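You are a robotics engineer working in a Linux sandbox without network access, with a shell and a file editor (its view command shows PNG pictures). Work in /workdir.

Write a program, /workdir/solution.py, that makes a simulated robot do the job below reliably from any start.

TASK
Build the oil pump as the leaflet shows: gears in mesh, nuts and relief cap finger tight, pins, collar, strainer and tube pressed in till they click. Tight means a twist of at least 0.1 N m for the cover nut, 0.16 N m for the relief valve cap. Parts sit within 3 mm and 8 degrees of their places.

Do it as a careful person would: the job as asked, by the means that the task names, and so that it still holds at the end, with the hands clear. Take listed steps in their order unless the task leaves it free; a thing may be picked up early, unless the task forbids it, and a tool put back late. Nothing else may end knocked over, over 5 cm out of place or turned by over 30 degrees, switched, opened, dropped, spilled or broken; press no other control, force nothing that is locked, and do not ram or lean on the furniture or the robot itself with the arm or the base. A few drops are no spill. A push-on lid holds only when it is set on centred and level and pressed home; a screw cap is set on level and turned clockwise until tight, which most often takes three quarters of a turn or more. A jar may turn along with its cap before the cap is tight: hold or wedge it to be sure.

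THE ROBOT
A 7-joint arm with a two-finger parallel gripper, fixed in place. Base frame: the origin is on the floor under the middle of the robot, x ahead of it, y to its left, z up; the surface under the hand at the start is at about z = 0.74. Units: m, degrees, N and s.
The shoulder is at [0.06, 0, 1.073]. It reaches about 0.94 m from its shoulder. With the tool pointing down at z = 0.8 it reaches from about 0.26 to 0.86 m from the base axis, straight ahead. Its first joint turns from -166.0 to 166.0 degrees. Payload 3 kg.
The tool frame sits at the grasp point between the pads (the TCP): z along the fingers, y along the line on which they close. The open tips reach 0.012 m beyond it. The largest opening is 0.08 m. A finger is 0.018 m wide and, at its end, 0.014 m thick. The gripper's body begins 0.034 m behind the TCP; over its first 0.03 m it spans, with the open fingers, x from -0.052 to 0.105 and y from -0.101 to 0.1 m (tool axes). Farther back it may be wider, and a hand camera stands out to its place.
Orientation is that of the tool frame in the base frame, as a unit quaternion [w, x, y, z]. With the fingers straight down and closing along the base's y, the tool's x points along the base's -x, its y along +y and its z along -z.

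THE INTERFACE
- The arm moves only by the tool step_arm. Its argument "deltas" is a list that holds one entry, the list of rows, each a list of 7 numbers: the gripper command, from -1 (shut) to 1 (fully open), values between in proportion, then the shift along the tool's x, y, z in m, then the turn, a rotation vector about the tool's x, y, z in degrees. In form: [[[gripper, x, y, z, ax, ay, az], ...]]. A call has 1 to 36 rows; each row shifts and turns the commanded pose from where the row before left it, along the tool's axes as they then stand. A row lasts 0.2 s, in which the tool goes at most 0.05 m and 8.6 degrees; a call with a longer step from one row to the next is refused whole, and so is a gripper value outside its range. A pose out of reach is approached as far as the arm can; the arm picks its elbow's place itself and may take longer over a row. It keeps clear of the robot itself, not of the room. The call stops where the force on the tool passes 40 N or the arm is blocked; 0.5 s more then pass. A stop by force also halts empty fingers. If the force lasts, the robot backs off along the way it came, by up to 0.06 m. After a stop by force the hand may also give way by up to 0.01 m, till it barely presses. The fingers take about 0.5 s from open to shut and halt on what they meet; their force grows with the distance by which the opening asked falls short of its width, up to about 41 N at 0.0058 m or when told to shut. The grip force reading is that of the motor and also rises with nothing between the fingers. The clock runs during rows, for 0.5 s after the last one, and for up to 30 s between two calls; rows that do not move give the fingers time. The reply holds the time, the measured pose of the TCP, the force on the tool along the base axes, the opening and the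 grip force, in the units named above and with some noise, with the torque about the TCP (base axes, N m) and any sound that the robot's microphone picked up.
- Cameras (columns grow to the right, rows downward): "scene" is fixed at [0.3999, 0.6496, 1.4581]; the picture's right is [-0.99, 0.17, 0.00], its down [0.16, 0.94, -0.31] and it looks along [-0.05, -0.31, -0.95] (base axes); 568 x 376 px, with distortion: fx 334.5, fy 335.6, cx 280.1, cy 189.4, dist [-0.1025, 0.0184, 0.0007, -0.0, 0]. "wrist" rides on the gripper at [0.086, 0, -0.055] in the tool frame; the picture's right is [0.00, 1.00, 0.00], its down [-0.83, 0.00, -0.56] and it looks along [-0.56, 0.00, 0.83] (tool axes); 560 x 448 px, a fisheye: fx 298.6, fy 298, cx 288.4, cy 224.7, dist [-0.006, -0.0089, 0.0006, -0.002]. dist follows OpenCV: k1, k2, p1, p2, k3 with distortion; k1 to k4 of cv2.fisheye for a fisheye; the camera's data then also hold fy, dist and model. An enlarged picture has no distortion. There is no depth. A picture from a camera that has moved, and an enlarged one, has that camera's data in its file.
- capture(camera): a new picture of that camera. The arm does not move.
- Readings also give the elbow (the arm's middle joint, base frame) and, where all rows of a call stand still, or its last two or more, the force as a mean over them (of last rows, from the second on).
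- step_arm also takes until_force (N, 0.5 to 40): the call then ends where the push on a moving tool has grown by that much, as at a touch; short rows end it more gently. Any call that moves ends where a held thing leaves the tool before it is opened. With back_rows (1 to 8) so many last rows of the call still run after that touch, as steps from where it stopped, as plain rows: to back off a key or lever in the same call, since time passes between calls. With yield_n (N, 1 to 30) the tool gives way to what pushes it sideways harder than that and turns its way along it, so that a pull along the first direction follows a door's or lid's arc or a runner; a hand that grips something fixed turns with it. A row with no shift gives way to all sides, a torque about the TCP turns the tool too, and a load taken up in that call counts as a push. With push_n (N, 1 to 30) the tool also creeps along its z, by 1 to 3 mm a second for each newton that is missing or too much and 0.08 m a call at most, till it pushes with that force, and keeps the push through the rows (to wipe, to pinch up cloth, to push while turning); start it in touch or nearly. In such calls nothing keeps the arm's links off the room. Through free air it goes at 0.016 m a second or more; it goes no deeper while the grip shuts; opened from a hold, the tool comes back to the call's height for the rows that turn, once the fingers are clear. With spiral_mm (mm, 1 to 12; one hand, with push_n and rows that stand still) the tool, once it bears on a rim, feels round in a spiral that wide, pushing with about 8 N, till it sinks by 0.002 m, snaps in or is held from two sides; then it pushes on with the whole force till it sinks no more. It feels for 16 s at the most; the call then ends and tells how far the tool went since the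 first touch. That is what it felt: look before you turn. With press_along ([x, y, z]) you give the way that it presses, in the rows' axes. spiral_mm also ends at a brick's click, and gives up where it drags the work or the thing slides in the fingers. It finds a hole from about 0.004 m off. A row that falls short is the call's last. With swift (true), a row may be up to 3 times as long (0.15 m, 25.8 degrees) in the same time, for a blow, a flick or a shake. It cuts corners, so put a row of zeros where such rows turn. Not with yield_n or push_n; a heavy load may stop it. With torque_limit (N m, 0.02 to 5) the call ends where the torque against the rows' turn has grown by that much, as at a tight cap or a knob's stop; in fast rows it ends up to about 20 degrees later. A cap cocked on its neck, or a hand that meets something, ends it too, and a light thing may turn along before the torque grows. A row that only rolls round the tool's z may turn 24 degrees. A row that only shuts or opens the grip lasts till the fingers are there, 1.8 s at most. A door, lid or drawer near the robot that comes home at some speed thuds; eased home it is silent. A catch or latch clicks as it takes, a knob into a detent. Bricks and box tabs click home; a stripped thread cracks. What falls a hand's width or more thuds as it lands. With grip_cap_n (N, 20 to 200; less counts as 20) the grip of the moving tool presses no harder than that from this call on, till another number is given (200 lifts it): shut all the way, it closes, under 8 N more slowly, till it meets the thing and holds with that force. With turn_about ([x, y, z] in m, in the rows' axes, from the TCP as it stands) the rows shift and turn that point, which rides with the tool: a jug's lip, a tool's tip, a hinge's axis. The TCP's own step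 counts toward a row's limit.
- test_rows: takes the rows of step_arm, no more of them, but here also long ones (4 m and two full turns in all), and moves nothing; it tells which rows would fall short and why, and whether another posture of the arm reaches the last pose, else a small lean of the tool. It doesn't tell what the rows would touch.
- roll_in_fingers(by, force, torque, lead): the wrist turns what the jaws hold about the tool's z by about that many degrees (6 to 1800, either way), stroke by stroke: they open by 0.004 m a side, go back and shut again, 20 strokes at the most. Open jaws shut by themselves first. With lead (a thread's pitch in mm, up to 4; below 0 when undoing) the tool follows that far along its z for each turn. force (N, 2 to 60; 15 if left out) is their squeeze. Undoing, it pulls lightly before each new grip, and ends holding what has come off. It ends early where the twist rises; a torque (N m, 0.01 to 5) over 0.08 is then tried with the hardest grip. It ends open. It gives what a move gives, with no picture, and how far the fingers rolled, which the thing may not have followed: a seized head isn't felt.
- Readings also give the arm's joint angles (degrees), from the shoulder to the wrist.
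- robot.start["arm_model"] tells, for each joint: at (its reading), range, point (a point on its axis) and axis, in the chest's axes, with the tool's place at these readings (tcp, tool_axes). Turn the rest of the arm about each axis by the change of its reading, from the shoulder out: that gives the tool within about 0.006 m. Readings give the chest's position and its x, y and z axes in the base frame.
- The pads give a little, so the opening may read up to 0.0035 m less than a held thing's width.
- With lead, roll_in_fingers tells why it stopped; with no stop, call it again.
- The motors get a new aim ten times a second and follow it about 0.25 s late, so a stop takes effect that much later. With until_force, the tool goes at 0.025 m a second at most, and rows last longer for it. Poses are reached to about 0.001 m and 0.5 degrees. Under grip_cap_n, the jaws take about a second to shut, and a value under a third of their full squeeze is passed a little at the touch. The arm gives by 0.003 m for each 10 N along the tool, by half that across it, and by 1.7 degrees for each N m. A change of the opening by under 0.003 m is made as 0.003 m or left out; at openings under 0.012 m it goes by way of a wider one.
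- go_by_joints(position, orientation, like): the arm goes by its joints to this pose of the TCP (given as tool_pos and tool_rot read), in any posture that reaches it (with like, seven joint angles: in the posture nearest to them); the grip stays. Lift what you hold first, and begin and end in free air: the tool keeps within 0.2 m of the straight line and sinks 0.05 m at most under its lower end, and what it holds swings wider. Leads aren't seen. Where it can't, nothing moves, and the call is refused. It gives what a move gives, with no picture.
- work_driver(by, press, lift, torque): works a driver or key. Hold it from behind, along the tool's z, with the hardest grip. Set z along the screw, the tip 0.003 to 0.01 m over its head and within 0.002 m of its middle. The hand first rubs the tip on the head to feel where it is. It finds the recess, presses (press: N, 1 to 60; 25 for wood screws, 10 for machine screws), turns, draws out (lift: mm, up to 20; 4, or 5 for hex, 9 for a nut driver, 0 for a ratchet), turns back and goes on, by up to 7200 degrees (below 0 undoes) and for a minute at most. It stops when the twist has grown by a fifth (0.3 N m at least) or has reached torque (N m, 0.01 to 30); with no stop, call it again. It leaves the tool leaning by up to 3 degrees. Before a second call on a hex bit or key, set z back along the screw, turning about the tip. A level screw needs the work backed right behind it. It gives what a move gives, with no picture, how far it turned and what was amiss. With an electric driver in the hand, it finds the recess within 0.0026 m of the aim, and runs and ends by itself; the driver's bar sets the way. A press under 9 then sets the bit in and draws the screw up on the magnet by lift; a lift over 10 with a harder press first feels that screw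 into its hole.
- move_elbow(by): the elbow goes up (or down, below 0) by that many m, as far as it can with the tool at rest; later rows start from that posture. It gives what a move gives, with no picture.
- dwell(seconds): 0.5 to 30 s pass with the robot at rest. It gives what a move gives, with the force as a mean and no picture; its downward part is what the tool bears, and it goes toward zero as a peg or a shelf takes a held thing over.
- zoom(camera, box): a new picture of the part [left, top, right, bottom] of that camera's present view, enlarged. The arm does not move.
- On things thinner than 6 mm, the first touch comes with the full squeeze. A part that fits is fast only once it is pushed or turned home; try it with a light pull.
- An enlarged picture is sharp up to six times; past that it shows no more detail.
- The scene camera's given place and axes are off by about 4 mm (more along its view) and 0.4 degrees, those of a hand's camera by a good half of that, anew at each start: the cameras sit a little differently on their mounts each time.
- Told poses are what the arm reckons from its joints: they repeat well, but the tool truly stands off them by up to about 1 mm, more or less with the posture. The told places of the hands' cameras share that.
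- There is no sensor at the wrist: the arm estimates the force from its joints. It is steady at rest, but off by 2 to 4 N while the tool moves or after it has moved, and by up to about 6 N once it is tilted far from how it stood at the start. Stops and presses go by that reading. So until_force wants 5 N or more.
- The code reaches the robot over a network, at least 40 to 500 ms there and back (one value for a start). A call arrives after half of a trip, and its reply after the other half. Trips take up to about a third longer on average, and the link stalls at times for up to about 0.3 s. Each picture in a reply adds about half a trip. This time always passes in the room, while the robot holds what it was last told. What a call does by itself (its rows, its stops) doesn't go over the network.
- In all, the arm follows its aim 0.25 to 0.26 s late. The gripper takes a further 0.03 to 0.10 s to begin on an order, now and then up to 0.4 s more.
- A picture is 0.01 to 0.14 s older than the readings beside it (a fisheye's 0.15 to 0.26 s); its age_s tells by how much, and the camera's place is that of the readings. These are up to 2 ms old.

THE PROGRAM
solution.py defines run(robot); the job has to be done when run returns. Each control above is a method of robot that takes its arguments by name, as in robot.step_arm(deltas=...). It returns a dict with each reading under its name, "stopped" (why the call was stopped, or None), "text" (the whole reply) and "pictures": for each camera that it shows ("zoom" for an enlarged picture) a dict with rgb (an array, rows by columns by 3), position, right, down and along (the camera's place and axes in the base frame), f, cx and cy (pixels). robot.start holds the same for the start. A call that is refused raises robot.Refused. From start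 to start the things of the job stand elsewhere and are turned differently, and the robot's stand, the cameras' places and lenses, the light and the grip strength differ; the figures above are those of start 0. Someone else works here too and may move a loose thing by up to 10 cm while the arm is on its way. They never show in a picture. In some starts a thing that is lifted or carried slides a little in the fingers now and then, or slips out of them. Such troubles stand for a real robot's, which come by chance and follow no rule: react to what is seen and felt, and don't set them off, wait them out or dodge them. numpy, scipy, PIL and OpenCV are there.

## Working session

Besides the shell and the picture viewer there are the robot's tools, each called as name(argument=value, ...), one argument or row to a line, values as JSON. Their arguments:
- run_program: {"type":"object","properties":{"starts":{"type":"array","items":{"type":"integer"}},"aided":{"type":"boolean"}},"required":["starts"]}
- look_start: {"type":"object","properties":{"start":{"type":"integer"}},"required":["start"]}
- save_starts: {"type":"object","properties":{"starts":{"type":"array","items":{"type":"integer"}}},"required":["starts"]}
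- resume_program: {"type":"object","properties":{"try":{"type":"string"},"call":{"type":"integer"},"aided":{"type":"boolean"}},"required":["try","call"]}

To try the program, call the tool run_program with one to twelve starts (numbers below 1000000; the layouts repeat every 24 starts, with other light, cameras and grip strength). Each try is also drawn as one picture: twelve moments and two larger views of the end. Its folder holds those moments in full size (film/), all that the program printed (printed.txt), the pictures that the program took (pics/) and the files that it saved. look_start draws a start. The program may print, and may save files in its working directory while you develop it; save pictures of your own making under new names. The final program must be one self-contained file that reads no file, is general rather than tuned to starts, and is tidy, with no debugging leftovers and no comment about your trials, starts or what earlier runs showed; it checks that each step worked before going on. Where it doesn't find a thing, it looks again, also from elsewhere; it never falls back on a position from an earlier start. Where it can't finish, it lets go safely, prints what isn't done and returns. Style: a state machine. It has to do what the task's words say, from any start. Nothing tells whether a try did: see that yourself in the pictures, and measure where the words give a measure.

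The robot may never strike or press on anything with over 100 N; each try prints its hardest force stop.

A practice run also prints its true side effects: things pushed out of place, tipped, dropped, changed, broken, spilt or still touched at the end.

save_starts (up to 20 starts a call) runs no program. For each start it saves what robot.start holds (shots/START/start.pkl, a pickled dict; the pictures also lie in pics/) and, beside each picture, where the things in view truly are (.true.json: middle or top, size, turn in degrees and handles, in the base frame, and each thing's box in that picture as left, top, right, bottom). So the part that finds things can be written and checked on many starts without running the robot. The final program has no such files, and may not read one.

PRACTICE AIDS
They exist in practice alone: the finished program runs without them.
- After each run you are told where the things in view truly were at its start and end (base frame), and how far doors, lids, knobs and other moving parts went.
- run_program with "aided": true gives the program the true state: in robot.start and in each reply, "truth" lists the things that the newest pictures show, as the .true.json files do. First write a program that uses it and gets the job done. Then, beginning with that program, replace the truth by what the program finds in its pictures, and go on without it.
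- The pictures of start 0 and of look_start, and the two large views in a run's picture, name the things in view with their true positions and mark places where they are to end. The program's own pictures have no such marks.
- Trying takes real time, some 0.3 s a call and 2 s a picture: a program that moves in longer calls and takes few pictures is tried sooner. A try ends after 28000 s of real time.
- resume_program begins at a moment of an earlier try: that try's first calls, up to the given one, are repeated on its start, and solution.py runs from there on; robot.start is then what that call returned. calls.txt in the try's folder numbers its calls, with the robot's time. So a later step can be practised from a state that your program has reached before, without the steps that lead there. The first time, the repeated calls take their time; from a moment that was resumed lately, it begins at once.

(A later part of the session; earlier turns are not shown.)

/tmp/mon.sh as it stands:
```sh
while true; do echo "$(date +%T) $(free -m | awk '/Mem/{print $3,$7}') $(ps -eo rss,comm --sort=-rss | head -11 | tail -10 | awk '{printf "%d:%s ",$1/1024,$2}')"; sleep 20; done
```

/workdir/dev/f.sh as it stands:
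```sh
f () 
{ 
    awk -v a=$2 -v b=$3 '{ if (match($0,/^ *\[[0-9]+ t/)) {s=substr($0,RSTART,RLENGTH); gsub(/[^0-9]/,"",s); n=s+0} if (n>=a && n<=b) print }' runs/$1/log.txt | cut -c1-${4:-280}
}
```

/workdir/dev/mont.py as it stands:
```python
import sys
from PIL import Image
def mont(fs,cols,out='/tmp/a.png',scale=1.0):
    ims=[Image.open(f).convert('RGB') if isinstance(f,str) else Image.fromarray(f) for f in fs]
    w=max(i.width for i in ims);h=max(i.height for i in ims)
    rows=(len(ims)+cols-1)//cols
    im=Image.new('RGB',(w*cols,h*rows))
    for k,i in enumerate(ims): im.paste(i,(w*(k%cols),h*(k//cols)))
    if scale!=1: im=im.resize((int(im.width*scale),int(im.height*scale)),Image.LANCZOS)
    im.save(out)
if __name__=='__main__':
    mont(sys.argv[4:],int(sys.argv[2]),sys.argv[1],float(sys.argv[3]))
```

```bash
cd /workdir; sort -k2 -n /tmp/mon.log | tail -3 | cut -c1-250; pkill -f mon.sh; for r in 72 73 76 77 79 80 81 83; do echo == $r; grep -n -i "TROUBLE\|CRASH\|REFUSED\|passed\|over 40\|force on\|left the tool\|-> SEARCH\|-> PRESS\|END" runs/028_start$r/log.txt | cut -c1-220; done
```

```text
09:21:27 2867 1116 374:python3.13 371:python3.13 371:python3.13 370:python3.13 363:python3.13 356:python3.13 344:python3.13 342:python3.13 23:python3.13 21:process_api 
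09:21:47 2867 1116 374:python3.13 371:python3.13 371:python3.13 370:python3.13 363:python3.13 356:python3.13 344:python3.13 342:python3.13 23:python3.13 21:process_api 
09:56:11 2867 1117 374:python3.13 371:python3.13 371:python3.13 370:python3.13 363:python3.13 356:python3.13 344:python3.13 343:python3.13 23:python3.13 21:process_api 
== 72
1:[65 t91] step 0 survey -> SEARCH cpu 44.7 
53:   [182 t275.4] step_arm 8 {'until_force': 6} p [424.  431.5 804.5] F [-1.   0.1 -0.6] M [ 0.05 -0.14  0.16] w 10.8 g 36 stopped in row 7: the force on the tool changed by as much as was asked; the commanded pos 
74:   [229 t351.4] step_arm 7 {'until_force': 6} p [346.6 509.6 805.1] F [0.8 0.4 1.9] M [0.08 0.27 0.19] w 10.8 g 36 stopped in row 6: the force on the tool changed by as much as was asked; the commanded pos 
96:[281 t420] step 2 insert -> PRESS cpu 0.0 
128:   [360 t526.3] step_arm 16 {'until_force': 6} p [371.6 484.8 811.1] F [ 0.3 -0.8 -0.8] M [0.03 0.15 0.18] w 13.2 g 36 stopped in row 16: the force on the tool changed by as much as was asked; the commanded po 
141:   [385 t565.2] step_arm 30 {'until_force': 6} p [385.6 470.4 812.3] F [-0.8 -0.8 -1.1] M [0.11 0.1  0.08] w 28.0 g 36 stopped in row 30: the force on the tool changed by as much as was asked; the commanded po 
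154:   [410 t595.0] step_arm 8 {'until_force': 6} p [443.9 455.2 822.3] F [-0.7  0.2  1.6] M [-0.1   0.18  0.11] w 12.4 g 36 stopped in row 6: the force on the tool changed by as much as was asked; the commanded pos 
156:   [412 t602.9] step_arm 2 {'until_force': 6} p [443.3 455.2 817. ] F [-0.2 -0.3  1.2] M [ 0.05 -0.12  0.  ] w 12.4 g 36 stopped in row 2: the force on the tool changed by as much as was asked; the commanded pos 
174:   [446 t798.9] step_arm 8 {'until_force': 6} p [327.5 486.3 817. ] F [-0.3 -0.2  0.9] M [ 0.04 -0.01  0.15] w 12.4 g 36 stopped in row 8: the force on the tool changed by as much as was asked; the commanded pos 
176:   [448 t805.4] step_arm 2 {'until_force': 6} p [327.4 486.2 816.8] F [-0.3  0.4  1.5] M [ 0.05 -0.05  0.13] w 12.4 g 36 stopped in row 2: the force on the tool changed by as much as was asked; the commanded pos 
194:   [479 t1000.9] step_arm 8 {'until_force': 6} p [370.  528.5 816.9] F [ 0.4 -1.3  1.5] M [0.12 0.19 0.14] w 12.4 g 36 stopped in row 8: the force on the tool changed by as much as was asked; the commanded pos 
212:   [510 t1203.0] step_arm 8 {'until_force': 6} p [401.2 412.6 816.6] F [ 1.3 -0.6  0.3] M [0.04 0.03 0.21] w 12.4 g 36 stopped in row 8: the force on the tool changed by as much as was asked; the commanded pos 
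230:   [545 t1401.1] step_arm 8 {'until_force': 6} p [416.2 536.4 818.7] F [ 0.6  0.6 -0.6] M [0.01 0.17 0.13] w 14.8 g 36 stopped in row 6: the force on the tool changed by as much as was asked; the commanded pos 
256:   [600 t1474.8] step_arm 10 {'until_force': 6} p [415.8 535.8 812.8] F [ 1.   0.1 -3.4] M [0.27 0.17 0.19] w 29.6 g 36 stopped in row 10: the force on the tool changed by as much as was asked; the commanded po 
274:   [631 t1612.6] step_arm 17 {'until_force': 6} p [371.1 484.4 831. ] F [ 0.8 -1.8  0.3] M [0.31 0.13 0.16] w 27.6 g 36 stopped in row 17: the force on the tool changed by as much as was asked; the commanded po 
288:[659 t1647] step 14 insert -> PRESS cpu 0.0 
289:   [663 t1652.0] step_arm 5 {'until_force': 6} p [371.  484.2 853.7] F [-0.5 -1.4 -0.4] M [0.3  0.02 0.2 ] w 0.0 g 28 stopped in row 5: the force on the tool changed by as much as was asked; the commanded pos 
309:   [719 t1724.9] step_arm 11 {'until_force': 6} p [451.5 501.3 824.5] F [ 0.1 -1.2  0.2] M [0.19 0.09 0.31] w 17.2 g 36 stopped in row 11: the force on the tool changed by as much as was asked; the commanded po 
311:[721 t1728] step 15 insert -> PRESS cpu 0.0 
312:   [725 t1733.0] step_arm 5 {'until_force': 6} p [451.6 501.7 841.6] F [ 1.3 -2.3  0.5] M [0.23 0.18 0.08] w 0.0 g 25 stopped in row 5: the force on the tool changed by as much as was asked; the commanded pos 
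330:   [776 t1800.1] step_arm 6 {'until_force': 5} p [732.7 185.8 813.8] F [ 1.4 -2.8  2.4] M [0.33 0.24 0.15] w 54.4 g 36 stopped in row 6: the force on the tool changed by as much as was asked; the commanded pos 
340:   [800 t1832.3] step_arm 11 {'until_force': 6} p [339.8 424.  850.1] F [ 0.2 -1.8  0.9] M [ 0.13 -0.02 -0.02] w 53.6 g 36 stopped in row 11: the force on the tool changed by as much as was asked; the commanded po 
342:[802 t1835] step 16 insert -> PRESS cpu 0.0 
343:   [806 t1840.2] step_arm 5 {'until_force': 6} p [338.9 422.9 864.8] F [-0.6 -1.1  1. ] M [ 0.14 -0.11  0.11] w 0.0 g 28 stopped in row 5: the force on the tool changed by as much as was asked; the commanded pos 
349:[816 t1852] step 17 finish -> END cpu 0.0 
350:END fitted 17 real 3508 cpu 104
== 73
35:   [110 t192.7] step_arm 8 {'until_force': 6} p [376.4 577.9 804.9] F [ 0.9 -2.2  3.3] M [0.23 0.13 0.01] w 10.6 g 42 stopped in row 7: the force on the tool changed by as much as was asked; the commanded pos 
54:   [160 t265.9] step_arm 5 {'until_force': 5} p [-47.  709.1 760.8] F [ 1.2 -3.1 -0.3] M [0.18 0.1  0.5 ] w 10.3 g 42 stopped in row 5: the force on the tool changed by as much as was asked; the commanded pos 
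64:   [183 t297.7] step_arm 8 {'until_force': 6} p [448.2 494.1 804.5] F [ 0.9 -1.8  0.6] M [0.18 0.05 0.11] w 10.6 g 43 stopped in row 7: the force on the tool changed by as much as was asked; the commanded pos 
66:   [185 t308.3] step_arm 3 {'until_force': 6} p [446.8 494.  801.5] F [ 0.1 -2.7  0.5] M [0.39 0.07 0.04] w 10.6 g 42 stopped in row 3: the force on the tool changed by as much as was asked; the commanded pos 
68:[187 t311] step 1 insert -> PRESS cpu 0.0 
69:   [191 t317.0] step_arm 5 {'until_force': 6} p [448.4 494.9 812.4] F [-0.4 -1.5  1.6] M [ 0.13 -0.02  0.02] w 0.0 g 32 stopped in row 5: the force on the tool changed by as much as was asked; the commanded pos 
90:[251 t401] step 2 insert -> PRESS cpu 0.0 
134:   [358 t562.3] step_arm 30 {'until_force': 6} p [412.4 535.7 811. ] F [ 0.4 -1.4 -0.5] M [ 0.21 -0.01  0.17] w 27.9 g 42 stopped in row 30: the force on the tool changed by as much as was asked; the commanded po 
147:   [383 t598.2] step_arm 8 {'until_force': 6} p [355.6 555.8 816.5] F [ 0.  -1.5  0.3] M [-0.01  0.14  0.03] w 12.3 g 42 stopped in row 8: the force on the tool changed by as much as was asked; the commanded pos 
164:   [415 t784.6] step_arm 8 {'until_force': 6} p [468.8 515.8 816.4] F [0.7 0.6 2.3] M [-0.1   0.04  0.17] w 12.3 g 42 stopped in row 8: the force on the tool changed by as much as was asked; the commanded pos 
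181:   [445 t976.8] step_arm 8 {'until_force': 6} p [423.4 477.3 816.9] F [-0.2 -0.5  1.7] M [0.11 0.2  0.15] w 12.3 g 42 stopped in row 8: the force on the tool changed by as much as was asked; the commanded pos 
199:   [477 t1175.4] step_arm 8 {'until_force': 6} p [400.8 594.5 816.3] F [ 1.5 -0.8  2.3] M [0.2  0.19 0.11] w 12.3 g 42 stopped in row 8: the force on the tool changed by as much as was asked; the commanded pos 
217:   [511 t1379.3] step_arm 8 {'until_force': 6} p [377.2 472.6 817.8] F [0.5 0.4 0.1] M [-0.07  0.06  0.13] w 14.6 g 42 stopped in row 6: the force on the tool changed by as much as was asked; the commanded pos 
218:   [512 t1380.9] step_arm 8 {'push_n': 8, 'spiral_mm': 3, 'press_along': [0.00030233317115461273, 0.01077187060140275, 0.9999419360134871]} p [377.  472.7 810.3] F [ 1.2 -0.5  1.2] M [0.01 0.03 0.14] w 14.6 g 42 stop
241:   [559 t1448.2] step_arm 6 {'until_force': 5} p [-20.6 669.6 758.5] F [ 0.9 -0.9  2.8] M [0.11 0.05 0.01] w 29.8 g 42 stopped in row 6: the force on the tool changed by as much as was asked; the commanded pos 
251:   [584 t1484.0] step_arm 10 {'until_force': 6} p [376.7 472.2 812.4] F [ 1.1 -1.3  1.3] M [0.07 0.21 0.06] w 29.8 g 42 stopped in row 10: the force on the tool changed by as much as was asked; the commanded po 
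269:   [615 t1627.0] step_arm 17 {'until_force': 6} p [425.  520.1 831. ] F [ 2.7 -0.6  1.5] M [0.02 0.2  0.2 ] w 27.2 g 42 stopped in row 17: the force on the tool changed by as much as was asked; the commanded po 
282:   [640 t1661.9] step_arm 8 {'until_force': 6} p [425.7 520.1 844.6] F [ 1.1 -1.7  1.7] M [0.17 0.03 0.25] w 20.7 g 42 stopped in row 8: the force on the tool changed by as much as was asked; the commanded pos 
284:[642 t1665] step 14 insert -> PRESS cpu 0.0 
285:   [646 t1670.3] step_arm 5 {'until_force': 6} p [426.  519.7 853.4] F [ 1.4 -1.6  2.7] M [0.26 0.11 0.14] w 0.0 g 32 stopped in row 5: the force on the tool changed by as much as was asked; the commanded pos 
305:   [701 t1748.8] step_arm 11 {'until_force': 6} p [344.4 510.3 824.4] F [ 1.1 -0.8  2.8] M [0.12 0.14 0.12] w 17.3 g 42 stopped in row 11: the force on the tool changed by as much as was asked; the commanded po 
307:[703 t1752] step 15 insert -> PRESS cpu 0.0 
308:   [707 t1757.4] step_arm 5 {'until_force': 6} p [344.4 510.9 841.6] F [ 0.5 -1.   2.3] M [0.05 0.12 0.25] w 0.0 g 30 stopped in row 5: the force on the tool changed by as much as was asked; the commanded pos 
328:   [760 t1836.4] step_arm 11 {'until_force': 6} p [462.2 578.6 861.8] F [ 2.2 -1.2 -0.7] M [0.07 0.3  0.15] w 53.8 g 42 stopped in row 5: the force on the tool changed by as much as was asked; the commanded pos 
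335:[769 t1854] step 17 finish -> END cpu 0.0 
336:END fitted 17 real 3313 cpu 91
== 76
35:   [109 t179.9] step_arm 8 {'until_force': 6} p [304.5 437.1 807.4] F [-0.2 -0.1 -0.1] M [ 0.02  0.12 -0.02] w 10.6 g 40 stopped in row 4: the force on the tool changed by as much as was asked; the commanded pos 
37:   [111 t185.1] step_arm 1 {'until_force': 6} p [304.5 437.  798.6] F [0.3 0.3 2.6] M [-0.04  0.03  0.07] w 10.6 g 40 stopped in row 1: the force on the tool changed by as much as was asked; the commanded pos 
64:   [181 t280.7] step_arm 8 {'until_force': 6} p [396.4 497.1 805.7] F [ 2.4 -1.3  2.8] M [0.29 0.23 0.15] w 10.2 g 40 stopped in row 7: the force on the tool changed by as much as was asked; the commanded pos 
75:[200 t313] set_down TROUBLE there is no clear way for the arm
87:   [233 t357.9] step_arm 9 {'until_force': 6} p [333.8 457.  798.4] F [ 2.2 -0.1 -0.9] M [0.13 0.19 0.12] w 12.8 g 40 stopped in row 9: the force on the tool changed by as much as was asked; the commanded pos 
89:[235 t361] step 2 insert -> PRESS cpu 0.0 
90:   [239 t366.2] step_arm 5 {'until_force': 6} p [332.4 456.5 809.8] F [ 2.3 -1.1  1.7] M [0.33 0.19 0.13] w 0.0 g 31 stopped in row 5: the force on the tool changed by as much as was asked; the commanded pos 
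115:   [295 t444.0] step_arm 16 {'until_force': 6} p [367.1 478.5 810.7] F [ 0.8  0.9 -3.6] M [0.05 0.03 0.07] w 13.4 g 40 stopped in row 16: the force on the tool changed by as much as was asked; the commanded po 
128:   [320 t480.7] step_arm 30 {'until_force': 6} p [350.8 467.3 821. ] F [-0.3  0.  -4.3] M [ 0.01 -0.17  0.14] w 27.8 g 40 stopped in row 27: the force on the tool changed by as much as was asked; the commanded po 
142:   [348 t519.8] step_arm 8 {'until_force': 6} p [322.8 413.4 816.6] F [ 1.3 -1.7  0.8] M [0.39 0.13 0.12] w 12.2 g 40 stopped in row 8: the force on the tool changed by as much as was asked; the commanded pos 
160:   [380 t720.8] step_arm 8 {'until_force': 6} p [377.3 520.6 816.3] F [1.2 0.6 1.1] M [0.17 0.06 0.  ] w 12.2 g 40 stopped in row 8: the force on the tool changed by as much as was asked; the commanded pos 
178:   [413 t915.8] step_arm 8 {'until_force': 6} p [410.  470.4 816.7] F [ 1.2 -0.7 -1.2] M [0.27 0.13 0.07] w 12.2 g 40 stopped in row 8: the force on the tool changed by as much as was asked; the commanded pos 
195:   [443 t1104.1] step_arm 8 {'until_force': 6} p [290.3 463.5 816.8] F [ 1.5 -0.1  1. ] M [ 0.23  0.2  -0.01] w 12.2 g 40 stopped in row 8: the force on the tool changed by as much as was asked; the commanded pos 
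237:   [528 t1372.6] step_arm 10 {'until_force': 6} p [408.2 423.6 813.1] F [-0.4  0.5  0.6] M [ 0.   -0.07  0.18] w 29.8 g 40 stopped in row 10: the force on the tool changed by as much as was asked; the commanded po 
267:   [587 t1546.8] step_arm 8 {'until_force': 6} p [366.8 477.9 845.8] F [ 3.6 -0.5 -0.5] M [ 0.2   0.23 -0.01] w 20.5 g 40 stopped in row 8: the force on the tool changed by as much as was asked; the commanded pos 
269:[589 t1550] step 14 insert -> PRESS cpu 0.0 
270:   [593 t1554.9] step_arm 5 {'until_force': 6} p [366.3 477.1 853.9] F [0.4 1.3 2.8] M [ 0.03 -0.03  0.11] w 0.0 g 28 stopped in row 5: the force on the tool changed by as much as was asked; the commanded pos 
288:   [643 t1620.0] step_arm 6 {'until_force': 5} p [520.5  34.1 788.5] F [ 0.4 -0.5  0.2] M [ 0.2  -0.05  0.21] w 17.3 g 40 stopped in row 6: the force on the tool changed by as much as was asked; the commanded pos 
298:   [667 t1652.6] step_arm 11 {'until_force': 6} p [366.  396.1 836.4] F [ 1.  -0.6 -0.1] M [ 0.26  0.07 -0.06] w 17.6 g 40 stopped in row 6: the force on the tool changed by as much as was asked; the commanded pos 
300:   [669 t1660.7] step_arm 1 {'until_force': 6} p [365.9 395.8 823.1] F [0.5 1.8 1.2] M [0.1  0.01 0.04] w 17.6 g 40 stopped in row 1: the force on the tool changed by as much as was asked; the commanded pos 
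320:   [718 t1732.2] step_arm 11 {'until_force': 6} p [314.  522.  850.5] F [2.8 0.2 0.5] M [0.09 0.35 0.05] w 55.0 g 40 stopped in row 11: the force on the tool changed by as much as was asked; the commanded po 
322:[720 t1735] step 16 insert -> PRESS cpu 0.0 
323:   [724 t1740.3] step_arm 5 {'until_force': 6} p [313.8 521.5 865. ] F [-0.1 -0.6  0.8] M [ 0.2  -0.04  0.07] w 0.0 g 31 stopped in row 5: the force on the tool changed by as much as was asked; the commanded pos 
329:[735 t1754] step 17 finish -> END cpu 0.0 
330:END fitted 17 real 3321 cpu 89
== 77
35:   [106 t167.3] step_arm 8 {'until_force': 6} p [336.9 618.6 805. ] F [-0.3 -0.7 -1.4] M [-0.11  0.09 -0.01] w 10.5 g 45 stopped in row 7: the force on the tool changed by as much as was asked; the commanded pos 
53:   [150 t222.4] go_by_joints  {} p [246.9 364.8 806.7] F [ 1.3  0.3 -0.4] M [-0.11  0.32  0.09] w 0.0 g 35 the held thing left the tool; the commanded pose is now the measured one 
54:[150 t222] set_down TROUBLE the arm was stopped on its way
55:[152 t224] step 1 recover -> SEARCH cpu 0.0 
86:   REFUSED go_by_joints it found no way there; nothing moved {'position': [0.49652731115576215, 0.16432428021319379, 0.8327103522575989], 'like': [6.004029151869734, 17.2129144644522, 0.9586844824432532, 144.621262816
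97:   [224 t318.9] step_arm 8 {'until_force': 6} p [376.3 515.6 803.9] F [ 1.7  1.3 -2.8] M [-0.27  0.13  0.1 ] w 10.6 g 45 stopped in row 8: the force on the tool changed by as much as was asked; the commanded pos 
109:   [251 t357.4] step_arm 6 {'until_force': 5} p [525.7 214.5 787.1] F [-0.1 -0.1 -1.5] M [ 0.02  0.38 -0.13] w 12.6 g 45 stopped in row 6: the force on the tool changed by as much as was asked; the commanded pos 
< truncated lines 93-145 >
...-0.13  0.26  0.13] w 10.6 g 39 stopped in row 7: the force on the tool changed by as much as was asked; the commanded pos 
70:   [198 t322.1] step_arm 8 {'until_force': 6} p [428.8 460.8 804.9] F [0.1 0.4 3.7] M [-0.05  0.    0.15] w 10.6 g 39 stopped in row 6: the force on the tool changed by as much as was asked; the commanded pos 
89:   [248 t393.9] step_arm 6 {'until_force': 5} p [159.4 405.2 786.9] F [1.2 0.8 0.5] M [-0.03 -0.11 -0.37] w 12.8 g 39 stopped in row 6: the force on the tool changed by as much as was asked; the commanded pos 
100:[276 t433] step 2 insert -> PRESS cpu 0.0 
101:   [280 t438.4] step_arm 5 {'until_force': 6} p [390.1 524.2 809.1] F [0.4 1.2 1.5] M [-0.02  0.05  0.19] w 0.0 g 30 stopped in row 5: the force on the tool changed by as much as was asked; the commanded pos 
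131:   [357 t547.1] step_arm 6 {'until_force': 5} p [ 20.5 702.9 809.5] F [ 0.2  1.3 -0.7] M [-0.09  0.    0.15] w 13.1 g 39 stopped in row 6: the force on the tool changed by as much as was asked; the commanded pos 
141:   [380 t580.7] step_arm 16 {'until_force': 6} p [410.1 490.9 810.4] F [ 1.4  1.6 -0.7] M [-0.24  0.08  0.23] w 13.1 g 40 stopped in row 16: the force on the tool changed by as much as was asked; the commanded po 
154:   [406 t621.9] step_arm 30 {'until_force': 6} p [400.1 508.2 809.6] F [-0.1  1.8 -3.2] M [0.   0.17 0.14] w 27.8 g 39 stopped in row 30: the force on the tool changed by as much as was asked; the commanded po 
168:   [436 t665.2] step_arm 8 {'until_force': 6} p [346.3 535.8 816.2] F [-0.3  2.   0.7] M [-0.12 -0.16  0.1 ] w 12.5 g 39 stopped in row 8: the force on the tool changed by as much as was asked; the commanded pos 
185:   [467 t848.6] step_arm 8 {'until_force': 6} p [453.  479.  815.6] F [1.2 1.3 1.7] M [-0.15  0.06  0.06] w 12.2 g 39 stopped in row 8: the force on the tool changed by as much as was asked; the commanded pos 
202:   [497 t1037.6] step_arm 8 {'until_force': 6} p [401.8 447.9 816.3] F [-0.7  1.7  1.4] M [-0.15 -0.14  0.05] w 12.2 g 39 stopped in row 8: the force on the tool changed by as much as was asked; the commanded pos 
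212:[507 t1201] step 9 choose -> SEARCH cpu 1.9 
231:   [535 t1242.5] step_arm 8 {'until_force': 6} p [398.  567.6 816. ] F [1.6 1.3 2.1] M [-0.23  0.2   0.15] w 12.2 g 40 stopped in row 8: the force on the tool changed by as much as was asked; the commanded pos 
272:   [616 t1495.6] step_arm 10 {'until_force': 6} p [355.3 450.2 812.2] F [1.3 1.5 0.6] M [-0.19  0.13  0.11] w 29.8 g 39 stopped in row 10: the force on the tool changed by as much as was asked; the commanded po 
302:   [674 t1669.7] step_arm 8 {'until_force': 6} p [410.3 490.7 843.9] F [1.  1.3 0.2] M [-0.1  -0.02  0.13] w 20.5 g 39 stopped in row 8: the force on the tool changed by as much as was asked; the commanded pos 
304:[676 t1672] step 14 insert -> PRESS cpu 0.0 
314:   REFUSED go_by_joints it found no way there; nothing moved {'position': [0.7740384205590716, 0.18768577362630523, 0.8917418260990574], 'like': [3.486409346945102, 41.77929979420078, 3.9963963208650926, 106.25197520
315:   REFUSED go_by_joints it found no way there; nothing moved {'position': [0.7477948896928819, 0.2609382924432132, 0.850726215302279], 'like': [8.94320467347255, 49.38964989710039, 2.2481981604325463, 84.875987601572
326:   [735 t1759.1] step_arm 11 {'until_force': 6} p [329.3 493.3 823.8] F [ 0.9 -0.1  0.8] M [0.13 0.2  0.23] w 17.6 g 39 stopped in row 11: the force on the tool changed by as much as was asked; the commanded po 
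328:[737 t1762] step 15 insert -> PRESS cpu 0.0 
329:   [741 t1767.6] step_arm 5 {'until_force': 6} p [328.6 492.5 840.8] F [ 2.5 -0.3  2.1] M [0.11 0.05 0.25] w 0.0 g 31 stopped in row 5: the force on the tool changed by as much as was asked; the commanded pos 
343:[775 t1813] step 16 approach -> SEARCH cpu 0.3 
355:   [804 t1859.9] step_arm 11 {'until_force': 6} p [456.3 542.6 849.2] F [0.5 2.3 1.9] M [-0.13  0.05  0.19] w 53.8 g 39 stopped in row 11: the force on the tool changed by as much as was asked; the commanded po 
357:[806 t1862] step 16 insert -> PRESS cpu 0.0 
358:   [810 t1868.4] step_arm 5 {'until_force': 6} p [455.9 543.3 863.7] F [0.7 1.7 1.4] M [-0.33  0.2   0.19] w 0.0 g 30 stopped in row 5: the force on the tool changed by as much as was asked; the commanded pos 
364:[821 t1882] step 17 finish -> END cpu 0.0 
365:END fitted 17 real 3436 cpu 98
== 81
35:   [105 t184.2] step_arm 8 {'until_force': 6} p [495.9 360.5 806.1] F [-0.6  0.   0.2] M [-0.02 -0.02  0.18] w 10.8 g 32 stopped in row 6: the force on the tool changed by as much as was asked; the commanded pos 
63:   [177 t283.1] step_arm 8 {'until_force': 6} p [417.9 438.2 805.5] F [ 0.5 -0.6 -0.4] M [0.06 0.04 0.05] w 10.8 g 32 stopped in row 6: the force on the tool changed by as much as was asked; the commanded pos 
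75:   [204 t320.4] step_arm 5 {'until_force': 5} p [126.5 670.3 754.6] F [-0.4  0.2  1.2] M [ 0.12 -0.11  0.11] w 13.0 g 32 stopped in row 5: the force on the tool changed by as much as was asked; the commanded pos 
83:   [226 t349.7] step_arm 6 {'until_force': 5} p [114.9 672.6 787.2] F [ 0.   2.2 -2.1] M [-0.03 -0.13 -0.02] w 12.6 g 32 stopped in row 6: the force on the tool changed by as much as was asked; the commanded pos 
93:   [250 t382.5] step_arm 8 {'until_force': 6} p [471.5 386.3 798.3] F [-0.5 -0.3 -0.6] M [ 0.09 -0.04  0.12] w 12.6 g 32 stopped in row 8: the force on the tool changed by as much as was asked; the commanded pos 
95:[252 t385] step 2 insert -> PRESS cpu 0.0 
96:   [256 t390.7] step_arm 5 {'until_force': 6} p [471.4 385.1 809.9] F [ 0.8 -0.8 -0.3] M [0.05 0.12 0.12] w 0.0 g 25 stopped in row 5: the force on the tool changed by as much as was asked; the commanded pos 
97:   [259 t394.2] step_arm 2 {} p [471.4 384.9 808.9] F [ 1.8  1.  -0.7] M [-0.15  0.3   0.03] w 0.0 g 0 stopped in row 2: the force on the tool passed its limit at 40 N (the readings are from af {'heard': 'snap'}
140:   [358 t534.6] step_arm 30 {'until_force': 6} p [456.5 399.8 821.2] F [ 0.  -0.1 -2.4] M [-0.03  0.06  0.12] w 28.1 g 32 stopped in row 26: the force on the tool changed by as much as was asked; the commanded po 
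154:   [386 t582.0] step_arm 8 {'until_force': 6} p [514.4 383.4 817.4] F [-0.5 -0.6  0.1] M [0.06 0.13 0.26] w 12.2 g 32 stopped in row 8: the force on the tool changed by as much as was asked; the commanded pos 
171:   [416 t761.6] step_arm 8 {'until_force': 6} p [399.  414.9 816.6] F [0.1 0.1 1.3] M [ 0.   -0.05  0.21] w 12.6 g 32 stopped in row 8: the force on the tool changed by as much as was asked; the commanded pos 
188:   [446 t951.3] step_arm 8 {'until_force': 6} p [441.5 457.3 816.4] F [ 1.3 -0.4  1.1] M [0.09 0.25 0.21] w 12.2 g 32 stopped in row 8: the force on the tool changed by as much as was asked; the commanded pos 
200:[466 t1127] step 9 grasp -> SEARCH cpu 0.0 
219:   [493 t1163.9] step_arm 8 {'until_force': 6} p [471.6 341.4 816.6] F [ 0.3 -1.5 -0.7] M [0.15 0.11 0.02] w 12.2 g 32 stopped in row 8: the force on the tool changed by as much as was asked; the commanded pos 
221:   [495 t1170.6] step_arm 2 {'until_force': 6} p [471.6 341.4 816.5] F [-0.2 -0.7 -0.7] M [0.06 0.11 0.03] w 12.2 g 32 stopped in row 2: the force on the tool changed by as much as was asked; the commanded pos 
262:   [577 t1424.9] step_arm 10 {'until_force': 6} p [486.6 465.2 813. ] F [ 0.5 -1.6  2.2] M [0.15 0.22 0.18] w 29.9 g 32 stopped in row 10: the force on the tool changed by as much as was asked; the commanded po 
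280:   [609 t1563.7] step_arm 17 {'until_force': 6} p [443.  413.7 831.7] F [ 1.  -1.1  1.3] M [ 0.15 -0.01  0.12] w 27.0 g 32 stopped in row 17: the force on the tool changed by as much as was asked; the commanded po 
293:   [635 t1597.4] step_arm 8 {'until_force': 6} p [442.9 412.9 845. ] F [ 1.4 -0.4 -0.1] M [0.18 0.1  0.16] w 20.9 g 32 stopped in row 8: the force on the tool changed by as much as was asked; the commanded pos 
295:[637 t1600] step 14 insert -> PRESS cpu 0.0 
296:   [641 t1605.6] step_arm 5 {'until_force': 6} p [442.2 413.5 854.1] F [ 0.6 -1.   0.8] M [0.02 0.03 0.13] w 0.0 g 25 stopped in row 5: the force on the tool changed by as much as was asked; the commanded pos 
316:   [697 t1679.7] step_arm 11 {'until_force': 6} p [522.1 429.7 824.4] F [ 0.3 -0.5  0.8] M [ 0.12 -0.2   0.17] w 17.6 g 32 stopped in row 11: the force on the tool changed by as much as was asked; the commanded po 
318:[699 t1682] step 15 insert -> PRESS cpu 0.0 
319:   [703 t1687.8] step_arm 5 {'until_force': 6} p [521.4 428.4 842.1] F [0.9 1.  0.6] M [-0.13 -0.05  0.11] w 0.0 g 25 stopped in row 5: the force on the tool changed by as much as was asked; the commanded pos 
339:   [757 t1761.7] step_arm 11 {'until_force': 6} p [409.6 352.5 850.5] F [ 2.3 -0.9  0.3] M [0.   0.15 0.19] w 54.4 g 32 stopped in row 11: the force on the tool changed by as much as was asked; the commanded po 
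341:[759 t1764] step 16 insert -> PRESS cpu 0.0 
342:   [763 t1770.0] step_arm 5 {'until_force': 6} p [409.2 352.7 864.8] F [-1.   0.1  1.4] M [-0.03 -0.28  0.17] w 0.0 g 22 stopped in row 5: the force on the tool changed by as much as was asked; the commanded pos 
348:[773 t1782] step 17 finish -> END cpu 0.0 
349:END fitted 17 real 3376 cpu 96
== 83
1:[65 t104] step 0 survey -> SEARCH cpu 41.2 
53:   [174 t307.0] step_arm 8 {'until_force': 6} p [481.4 636.4 804.9] F [ 2.6 -0.2  0.7] M [0.12 0.33 0.08] w 10.8 g 32 stopped in row 7: the force on the tool changed by as much as was asked; the commanded pos 
72:   [221 t377.6] step_arm 6 {'until_force': 5} p [231.6 499.2 761.9] F [ 0.4 -0.7 -0.7] M [-0.19 -0.2  -0.12] w 10.4 g 33 stopped in row 6: the force on the tool changed by as much as was asked; the commanded pos 
82:   [244 t411.3] step_arm 8 {'until_force': 6} p [405.4 557.1 805.3] F [ 1.6 -0.6  2.3] M [ 0.13  0.31 -0.06] w 10.4 g 32 stopped in row 7: the force on the tool changed by as much as was asked; the commanded pos 
98:   [283 t472.1] step_arm 2 {} p [244.7 502.7 820.7] F [ 2.8 -2.1 -1.9] M [ 0.33  0.1  -0.02] w 0.0 g 25 stopped in row 2: the held thing left the tool; the commanded pose is now the measured one 
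99:[285 t474] grasp TROUBLE the spindle slipped out of the fingers
100:[287 t477] step 2 recover -> SEARCH cpu 0.0 
126:   [317 t520.3] step_arm 8 {'until_force': 6} p [457.6 611.2 806.4] F [ 3.4  0.2 -3.5] M [0.04 0.25 0.02] w 13.0 g 32 stopped in row 5: the force on the tool changed by as much as was asked; the commanded pos 
146:[352 t584] step 4 approach -> SEARCH cpu 0.3 
174:   [396 t662.7] go_by_joints  {} p [348.4 569.1 884.9] F [ 3.3 -3.  -1.4] M [0.38 0.25 0.01] w 0.0 g 24 the held thing left the tool; the commanded pose is now the measured one 
175:[396 t663] align TROUBLE the arm was stopped on its way
176:[398 t665] step 4 recover -> SEARCH cpu 0.0 
198:   [423 t713.7] step_arm 6 {'until_force': 5} p [201.9 508.4 806.3] F [-0.3 -0.3 -2.6] M [ 0.24 -0.15  0.11] w 13.5 g 32 stopped in row 6: the force on the tool changed by as much as was asked; the commanded pos 
205:   [438 t737.0] go_by_joints  {} p [315.6 557.5 875.9] F [ 5.9 -3.  -1.9] M [0.36 0.47 0.02] w 0.0 g 24 the held thing left the tool; the commanded pose is now the measured one 
206:[438 t737] align TROUBLE the arm was stopped on its way
207:[440 t740] step 4 recover -> SEARCH cpu 0.0 
238:   [488 t819.5] step_arm 16 {'until_force': 6} p [429.4 582.  810. ] F [ 1.2  0.1 -1.9] M [ 0.11  0.16 -0.13] w 13.7 g 32 stopped in row 16: the force on the tool changed by as much as was asked; the commanded po 
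263:   [542 t906.9] step_arm 8 {'until_force': 6} p [457.8 655.4 816.5] F [ 2.  -0.2 -0.3] M [ 0.31  0.13 -0.02] w 12.4 g 32 stopped in row 8: the force on the tool changed by as much as was asked; the commanded pos 
280:   [572 t1097.9] step_arm 8 {'until_force': 6} p [428.2 538.6 816.2] F [ 0.7 -1.9  0.4] M [ 0.37 -0.06  0.  ] w 12.4 g 32 stopped in row 8: the force on the tool changed by as much as was asked; the commanded pos 
295:   [600 t1280.1] step_arm 5 {'until_force': 5} p [208.1 502.3 755.9] F [ 1.6 -1.8  1.5] M [ 0.33 -0.15  0.09] w 12.4 g 33 stopped in row 5: the force on the tool changed by as much as was asked; the commanded pos 
305:   [622 t1311.8] step_arm 8 {'until_force': 6} p [384.4 580.  816.1] F [ 0.  -0.1  1.9] M [ 0.13 -0.07  0.04] w 12.4 g 32 stopped in row 8: the force on the tool changed by as much as was asked; the commanded pos 
320:   [650 t1501.5] step_arm 5 {'until_force': 5} p [614.1 215.2 757.7] F [2.4 1.5 1.9] M [-0.12  0.   -0.07] w 12.4 g 32 stopped in row 5: the force on the tool changed by as much as was asked; the commanded pos 
330:   [673 t1535.6] step_arm 8 {'until_force': 6} p [501.  613.2 816.3] F [ 2.3 -2.7  0.5] M [ 0.42 -0.13 -0.13] w 12.4 g 32 stopped in row 8: the force on the tool changed by as much as was asked; the commanded pos 
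371:   [755 t1804.2] step_arm 10 {'until_force': 6} p [376.6 625.6 812.6] F [2.2 0.1 1.6] M [ 0.16  0.03 -0.13] w 29.9 g 32 stopped in row 10: the force on the tool changed by as much as was asked; the commanded po 
401:   [814 t1983.9] step_arm 8 {'until_force': 6} p [428.9 582.2 844.9] F [ 2.2 -2.   1.2] M [ 0.21  0.13 -0.17] w 21.1 g 32 stopped in row 8: the force on the tool changed by as much as was asked; the commanded pos 
403:[816 t1987] step 14 insert -> PRESS cpu 0.0 
404:   [820 t1992.6] step_arm 5 {'until_force': 6} p [428.4 581.7 853.5] F [ 2.1 -1.5  0.2] M [ 0.26  0.16 -0.1 ] w 0.0 g 25 stopped in row 5: the force on the tool changed by as much as was asked; the commanded pos 
424:   [875 t2074.4] step_arm 11 {'until_force': 6} p [411.4 661.6 824.6] F [ 2.7 -2.4  3.4] M [ 0.44  0.28 -0.15] w 17.5 g 32 stopped in row 11: the force on the tool changed by as much as was asked; the commanded po 
426:[877 t2077] step 15 insert -> PRESS cpu 0.0 
434:   [898 t2109.9] step_arm 2 {} p [433.3 382.8 808.2] F [1.8 1.6 7.9] M [ 0.16  0.   -0.14] w 0.0 g 23 stopped in row 2: the held thing left the tool; the commanded pose is now the measured one 
435:[900 t2111] grasp TROUBLE the strainer slipped out of the fingers
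436:[902 t2115] step 16 recover -> SEARCH cpu 0.0 
446:   [928 t2164.8] step_arm 5 {'until_force': 5} p [408.1 359.4 814.2] F [2.5 0.3 0.9] M [ 0.2  -0.29  0.43] w 55.1 g 32 stopped in row 5: the force on the tool changed by as much as was asked; the commanded pos 
456:   [951 t2199.9] step_arm 11 {'until_force': 6} p [490.4 550.6 850.5] F [ 3.  -1.4  0.4] M [ 0.33  0.13 -0.15] w 55.3 g 32 stopped in row 11: the force on the tool changed by as much as was asked; the commanded po 
458:[953 t2203] step 16 insert -> PRESS cpu 0.0 
459:   [957 t2208.9] step_arm 5 {'until_force': 6} p [490.3 550.7 864.6] F [ 0.5 -0.3  0.5] M [ 0.2  -0.06 -0.19] w 0.0 g 23 stopped in row 5: the force on the tool changed by as much as was asked; the commanded pos 
465:[968 t2224] step 17 finish -> END cpu 0.0 
466:END fitted 17 real 3639 cpu 134
```

```bash
cd /workdir; cat dev/sumlog.py | head -30; python3 dev/sumlog.py 028 | cut -c1-260 | tail -60
```

```text
import sys,re,glob
def nums(s): return [float(x) for x in re.findall(r'-?\d+\.?\d*(?:e-?\d+)?',s)]
for pat in sys.argv[1:]:
  for d in sorted(glob.glob(f'/workdir/runs/{pat}*')):
    print('==',d.split('/')[-1]);last='';times=[]
    for l in open(d+'/log.txt'):
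        l=l.rstrip()
        m=re.match(r'\[(\d+) t(\d+)\] (.*)',l)
        if m: last=f'[{m[1]} t{m[2]}]'
        if m and 'check -> CHOOSE' in l: times.append(int(m[2]))
        out=None
        if any(k in l for k in('TROUBLE','CRASH','REFUSED','Traceback','  File','Error','END fitted','-> SEARCH','search ->','-> FINISH','SHIFT','NOTE')): out=l[:230]
        elif 'missing [' in l and 'missing []' not in l: out=l
        elif 'passed its limit' in l or 'left the tool' in l or 'blocked' in l or 'thud' in l or 'short' in l or 'crack' in l: out=re.sub(r" \{.*?\} p "," p ",l)[:230]
        elif "'spiral_mm'" in l and "'push_n': 8" in l: out=last+' spiral '+l[l.index('} p')+2:][:45]
        elif l.startswith(' measure'):
            v=nums(l[l.index(' q '):l.index('yaw')])
            if (v[0]<0.7 or abs(v[3]-v[4])>1.2) and 'plunger' not in l: out=last+l[:150]
        elif l.startswith(' inspect'):
            v=nums(l[l.index('support'):l.index('centre in')])
            if v[0]<0.65 or max(map(abs,v[1:4]))>1.5 or max(map(abs,v[4:7]))>4: out=last+re.sub(r'(\d\.\d\d)\d+',r'\1',l[:l.index('centre in')]+l[l.index('lean'):])[:200]
        elif l.startswith(' body'):
            v=nums(l)
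            if 'False' in l or v[-1]<0.65 or max(map(abs,v[:3]))>1: out=last+l
        elif l.startswith(' inserted'):
            v=nums(l)
            if max(map(abs,v[1:3]))>1: out=last+l
        if out: print(out)
    print('step times',[b-a for a,b in zip([0]+times,times)])
[216 t348] inspect spindle support 0.83 moved [-0.05 -0.    0.01] turned [-0.11  4.37 -0.1 ] lean 89.8 truth [164. 401. 772.] yaw 112.0 tilt 90 {'foot_top_z': [0.76, 0.78]}
[507 t1201] step 9 choose -> SEARCH cpu 1.9
[514 t1212] step 9 search -> CHOOSE cpu 1.2
[574 t1434] inspect spring support 0.58 moved [-0.24 -0.03 -2.01] turned [ 0.   -0.01 -0.01] lean 0.6 truth [174. 624. 793.] yaw -5.0 tilt 1 {'foot_top_z': [0.77, 0.80]}
[581 t1444] inspect spring support 0.63 moved [ 0.01 -0.01  0.01] turned [ 0. -0. -0.] lean 0.0 truth [355. 452. 824.] yaw -40.0 tilt 1 {'foot_top_z': [0.80, 0.83]}
[589 t1455] inserted spring to 41.8 at [1.61 0.05]
[594 t1463] measure spring q 0.84 [-24.99  67.99  34.53] home 36 yaw 0.6 truth [355. 452. 791.] yaw -41.0 tilt 0 {'foot_top_z': [0.776, 0.806]}
   REFUSED go_by_joints it found no way there; nothing moved {'position': [0.7740384205590716, 0.18768577362630523, 0.8917418260990574], 'like': [3.486409346945102, 41.77929979420078, 3.9963963208650926, 106.25197520314421, 139.03
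   REFUSED go_by_joints it found no way there; nothing moved {'position': [0.7477948896928819, 0.2609382924432132, 0.850726215302279], 'like': [8.94320467347255, 49.38964989710039, 2.2481981604325463, 84.8759876015721, 69.31585369
[775 t1813] step 16 approach -> SEARCH cpu 0.3
[782 t1823] step 16 search -> CHOOSE cpu 5.1
[819 t1878] step 17 choose -> FINISH cpu 0.0
END fitted 17 real 3436 cpu 98
step times [230, 102, 115, 71, 67, 41, 190, 191, 194, 192, 38, 33, 136, 38, 50, 88, 102]
== 028_start81
[112 t194] step 1 choose -> APPROACH cpu 0.7 pin q0.71 at [271.6 353.7 747.6] lean 89.6 SHIFT joints [ 59.  23.   0. 151.   0.   7. -67.]
[184 t293] step 2 choose -> APPROACH cpu 0.6 spindle q0.83 at [548.6 523.2 748.6] lean 89.8 SHIFT joints [ 47.  56.   0.  81.   0.  44. -23.]
   [259 t394.2] step_arm 2 p [471.4 384.9 808.9] F [ 1.8  1.  -0.7] M [-0.15  0.3   0.03] w 0.0 g 0 stopped in row 2: the force on the tool passed its limit at 40 N (the readings are from af {'heard': 'snap'}
[335 t499] measure drive gear q 0.66 [-20.21  -0.     8.66] home 7.7 yaw 0.3 truth [442. 414. 793.] yaw -152.0 tilt 0 {'foot_top_z': [0.748, 0.838]}
[356 t527] spiral p [457.  398.9 811.4] F [ 0.8 -0.2  2.2] M [-
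[466 t1127] step 9 grasp -> SEARCH cpu 0.0
[473 t1135] step 9 search -> CHOOSE cpu 1.3
[491 t1160] spiral p [471.6 341.4 816.5] F [-1.  -2.   6.2] M [0
[555 t1396] measure spring q 0.85 [-24.96  68.07  34.61] home 36 yaw 1.0 truth [487. 464. 791.] yaw 54.0 tilt 0 {'foot_top_z': [0.776, 0.806]}
[771 t1778] step 17 choose -> FINISH cpu 0.0
END fitted 17 real 3376 cpu 96
step times [194, 99, 106, 65, 36, 52, 181, 188, 188, 219, 34, 35, 132, 39, 47, 81, 82]
== 028_start83
[65 t104] step 0 survey -> SEARCH cpu 41.2
      missing ['idler gear']
[129 t232] step 0 search -> CHOOSE cpu 8.9
[181 t318] step 1 choose -> APPROACH cpu 0.3 pin q0.73 at [289.7 643.2 754.9] lean 84.4 SHIFT joints [ 70.  49.   0.  93.  -0.  38. -51.]
[185 t323] inspect pin support 0.95 moved [-0.25  0.08 -0.28] turned [ 0.01  9.91 -0.02] lean 90.4 truth [290. 644. 783.] yaw 32.0 tilt 90 {'foot_top_z': [0.77, 0.79]}
[205 t353] inspect pin support 0.87 moved [0.44 0.06 1.06] turned [-0.07  5.91 -0.2 ] lean 84.4 truth [240. 494. 776.] yaw 51.0 tilt 90 {'foot_top_z': [0.76, 0.78]}
   [283 t472.1] step_arm 2 p [244.7 502.7 820.7] F [ 2.8 -2.1 -1.9] M [ 0.33  0.1  -0.02] w 0.0 g 25 stopped in row 2: the held thing left the tool; the commanded pose is now the measured one
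[285 t474] grasp TROUBLE the spindle slipped out of the fingers
[287 t477] step 2 recover -> SEARCH cpu 0.0
[294 t486] step 2 search -> CHOOSE cpu 0.7
[352 t584] step 4 approach -> SEARCH cpu 0.3
[359 t595] step 4 search -> CHOOSE cpu 9.7
[362 t609] inspect drive gear support 0.61 moved [-0.17 -0.13 -0.06] turned [ 0.06 -0.35  0.51] lean 109.4 truth [363. 836. 788.] yaw 146.0 tilt 109 {'foot_top_z': [0.74, 0.83]}
   [396 t662.7] go_by_joints  p [348.4 569.1 884.9] F [ 3.3 -3.  -1.4] M [0.38 0.25 0.01] w 0.0 g 24 the held thing left the tool; the commanded pose is now the measured one
[396 t663] align TROUBLE the arm was stopped on its way
[398 t665] step 4 recover -> SEARCH cpu 0.0
[405 t678] step 4 search -> CHOOSE cpu 5.0
[429 t722] inspect drive gear support 0.17 moved [ 0.77 -0.3   1.28] turned [-0.18  7.   -0.1 ] lean 6.8 truth [200. 509. 785.] yaw -114.0 tilt 0 {'foot_top_z': [0.74, 0.83]}
   [438 t737.0] go_by_joints  p [315.6 557.5 875.9] F [ 5.9 -3.  -1.9] M [0.36 0.47 0.02] w 0.0 g 24 the held thing left the tool; the commanded pose is now the measured one
[438 t737] align TROUBLE the arm was stopped on its way
[440 t740] step 4 recover -> SEARCH cpu 0.0
[447 t749] step 4 search -> CHOOSE cpu 5.6
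[450 t759] inspect drive gear support 0.84 moved [0.98 0.24 1.3 ] turned [-1.7   4.66  3.05] lean 26.3 truth [283. 558. 810.] yaw -136.0 tilt 26 {'foot_top_z': [0.75, 0.86]}
[490 t822] measure drive gear q 0.65 [-19.9   -0.18   9.3 ] home 7.7 yaw -3.1 truth [430. 582. 793.] yaw -173.0 tilt 0 {'foot_top_z': [0.748, 0.838]}
[733 t1770] measure spring q 0.89 [-24.95  67.98  34.51] home 36 yaw -1.3 truth [377. 625. 791.] yaw -167.0 tilt 0 {'foot_top_z': [0.776, 0.806]}
   [898 t2109.9] step_arm 2 p [433.3 382.8 808.2] F [1.8 1.6 7.9] M [ 0.16  0.   -0.14] w 0.0 g 23 stopped in row 2: the held thing left the tool; the commanded pose is now the measured one
[900 t2111] grasp TROUBLE the strainer slipped out of the fingers
[902 t2115] step 16 recover -> SEARCH cpu 0.0
[909 t2128] step 16 search -> CHOOSE cpu 4.8
[966 t2219] step 17 choose -> FINISH cpu 0.0
END fitted 17 real 3639 cpu 134
step times [318, 104, 114, 42, 246, 43, 200, 183, 222, 223, 38, 39, 136, 44, 53, 87, 127]
```

```bash
cd /workdir; . dev/f.sh; f 028_start83 346 452 210 | grep -v "^      \+[a-z]" | cut -c1-210; cd runs/028_start83; python3 /workdir/dev/mont.py /tmp/m.png 4 0.55 $(ls o03[5-9]*.jpg o04[0-5]*.jpg | head -16); ls o03[5-9]*.jpg o04[0-5]*.jpg | head -16 | tr '\n' ' '
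```

```text
[346 t577] step 3 insert -> CHECK cpu 0.0 
 measure idler gear q 0.88 [20.14  0.14 18.06] home 18.0 yaw -15.0 truth [457. 611. 771.] yaw -77.0 tilt 0 {'foot_top_z': [0.758, 0.783]}
[348 t578] step 4 check -> CHOOSE cpu 0.4 
[348 t578] step 4 choose -> APPROACH cpu 0.3 drive gear q0.72 at [340.9 782.1 786. ] lean 0.4 STAND joints [70. 70.  0. 49.  0. 49.  1.]
 sight drive gear q0.72 at [340.9 782.1 786. ] lean 0.4 -> None truth [363. 836. 759.] yaw 145.0 tilt 110 {'foot_top_z': [0.713, 0.804]}
[352 t584] step 4 approach -> SEARCH cpu 0.3 
[359 t595] step 4 search -> CHOOSE cpu 9.7 
[359 t595] step 4 choose -> APPROACH cpu 0.2 drive gear q0.79 at [362.6 834.9 759.7] lean 109.3 STAND joints [  57.   83.   20.   49.  -59.   10. -141.]
 sight drive gear q0.79 at [362.6 834.9 759.7] lean 109.3 -> drive gear q0.69 at [362.8 834.6 759.7] lean 110.1 truth [363. 836. 759.] yaw 145.0 tilt 110 {'foot_top_z': [0.713, 0.804]}
[362 t609] step 4 approach -> GRASP cpu 0.5 
 inspect drive gear support 0.6190324411053348 moved [-0.17 -0.13 -0.06] turned [ 0.06 -0.35  0.51] centre in tool [17.33  0.06 13.34] world [362.35 834.53 788.97] lean 109.4 truth [363. 836. 788.] yaw 146.0 ti
[369 t621] step 4 grasp -> SET_DOWN cpu 0.4 
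 inspect drive gear support 0.7094387683652849 moved [ 0.13 -0.08  0.13] turned [-0.05  0.03  0.14] centre in tool [17.46 -0.02 13.47] world [212.78 509.83 811.9 ] lean 3.9 truth [212. 511. 811.] yaw 148.0 tilt
[382 t641] step 4 set_down -> CHOOSE cpu 0.6 
[382 t641] step 4 choose -> APPROACH cpu 0.1 drive gear q1.00 at [214.5 510.6 786. ] lean 0.4 FIT joints [  73.   25.   -0.  130.   -0.   25. -177.]
 sight drive gear q1.00 at [214.5 510.6 786. ] lean 0.4 -> drive gear q0.61 at [215.  510.8 786. ] lean 0.1 truth [215. 512. 785.] yaw 148.0 tilt 0 {'foot_top_z': [0.74, 0.83]}
[387 t648] step 4 approach -> GRASP cpu 0.4 
 inspect drive gear support 0.7418264656139893 moved [ 0.13 -0.17  0.18] turned [-0.01  0.11  0.18] centre in tool [ 0.19 -0.03 16.36] world [214.71 510.68 816.  ] lean 0.0 truth [215. 512. 815.] yaw 148.0 tilt
[394 t659] step 4 grasp -> ALIGN cpu 0.5 
   [396 t662.7] go_by_joints  {} p [348.4 569.1 884.9] F [ 3.3 -3.  -1.4] M [0.38 0.25 0.01] w 0.0 g 24 the held thing left the tool; the commanded pose is now the measured one 
[396 t663] align TROUBLE the arm was stopped on its way
[398 t665] step 4 recover -> SEARCH cpu 0.0 
[405 t678] step 4 search -> CHOOSE cpu 5.0 
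[405 t678] step 4 choose -> APPROACH cpu 0.1 drive gear q0.72 at [325.6 582.8 781.6] lean 31.8 STAND joints [ 65.  39.   0. 104.   1.  37.  14.]
 sight drive gear q0.72 at [325.6 582.8 781.6] lean 31.8 -> drive gear q0.75 at [325.7 583.1 781.6] lean 31.9 truth [326. 584. 781.] yaw 143.0 tilt 32 {'foot_top_z': [0.73, 0.832]}
[408 t687] step 4 approach -> GRASP cpu 0.4 
 inspect drive gear support 0.6716762555355603 moved [-0.52 -0.36 -0.52] turned [ 0.6  -0.07 -0.17] centre in tool [ 9.63 -0.21 18.45] world [325.76 583.72 811.61] lean 31.7 truth [325. 584. 811.] yaw 143.0 til
[415 t699] step 4 grasp -> SET_DOWN cpu 0.5 
 inspect drive gear support 0.7819262313081765 moved [-0.01  0.06 -0.02] turned [-0.36 -0.76 -0.09] centre in tool [ 9.62 -0.15 18.43] world [199.83 507.99 811.35] lean 1.2 truth [200. 509. 810.] yaw -112.0 til
   [423 t713.7] step_arm 6 {'until_force': 5} p [201.9 508.4 806.3] F [-0.3 -0.3 -2.6] M [ 0.24 -0.15  0.11] w 13.5 g 32 stopped in row 6: the force on the tool changed by as much as was asked; the commanded po
[425 t717] step 4 set_down -> CHOOSE cpu 0.6 
[425 t717] step 4 choose -> APPROACH cpu 0.1 drive gear q1.00 at [200.2 507.6 786. ] lean 0.1 FIT joints [ 75.  25.  -0. 131.  -0.  24. -96.]
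 sight drive gear q1.00 at [200.2 507.6 786. ] lean 0.1 -> drive gear q0.61 at [200.1 507.6 786. ] lean 0.0 truth [200. 509. 785.] yaw -112.0 tilt 0 {'foot_top_z': [0.74, 0.83]}
[429 t722] step 4 approach -> GRASP cpu 0.4 
 inspect drive gear support 0.17496746741811076 moved [ 0.77 -0.3   1.28] turned [-0.18  7.   -0.1 ] centre in tool [ 1.15 -0.31 17.17] world [200.5  507.87 815.83] lean 6.8 truth [200. 509. 785.] yaw -114.0 ti
[436 t733] step 4 grasp -> ALIGN cpu 0.5 
   [438 t737.0] go_by_joints  {} p [315.6 557.5 875.9] F [ 5.9 -3.  -1.9] M [0.36 0.47 0.02] w 0.0 g 24 the held thing left the tool; the commanded pose is now the measured one 
[438 t737] align TROUBLE the arm was stopped on its way
[440 t740] step 4 recover -> SEARCH cpu 0.0 
[447 t749] step 4 search -> CHOOSE cpu 5.6 
[447 t749] step 4 choose -> APPROACH cpu 0.2 drive gear q0.66 at [282.  555.9 782.6] lean 32.9 STAND joints [  68.   34.   -1.  113.   -2.   34. -136.]
 sight drive gear q0.66 at [282.  555.9 782.6] lean 32.9 -> drive gear q0.71 at [281.8 555.8 782.5] lean 30.8 truth [282. 557. 781.] yaw -131.0 tilt 32 {'foot_top_z': [0.728, 0.835]}
[450 t759] step 4 approach -> GRASP cpu 0.4 
 inspect drive gear support 0.8444370461689571 moved [0.98 0.24 1.3 ] turned [-1.7   4.66  3.05] centre in tool [-8.78  0.06 20.39] world [282.33 556.89 811.27] lean 26.3 truth [283. 558. 810.] yaw -136.0 tilt 
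o0352_sight.jpg o0362_sight.jpg o0369_hand.jpg o0377_hand.jpg o0387_sight.jpg o0394_hand.jpg o0408_sight.jpg o0415_hand.jpg o0420_hand.jpg o0429_sight.jpg o0436_hand.jpg o0450_sight.jpg o0457_hand.jpg 
```

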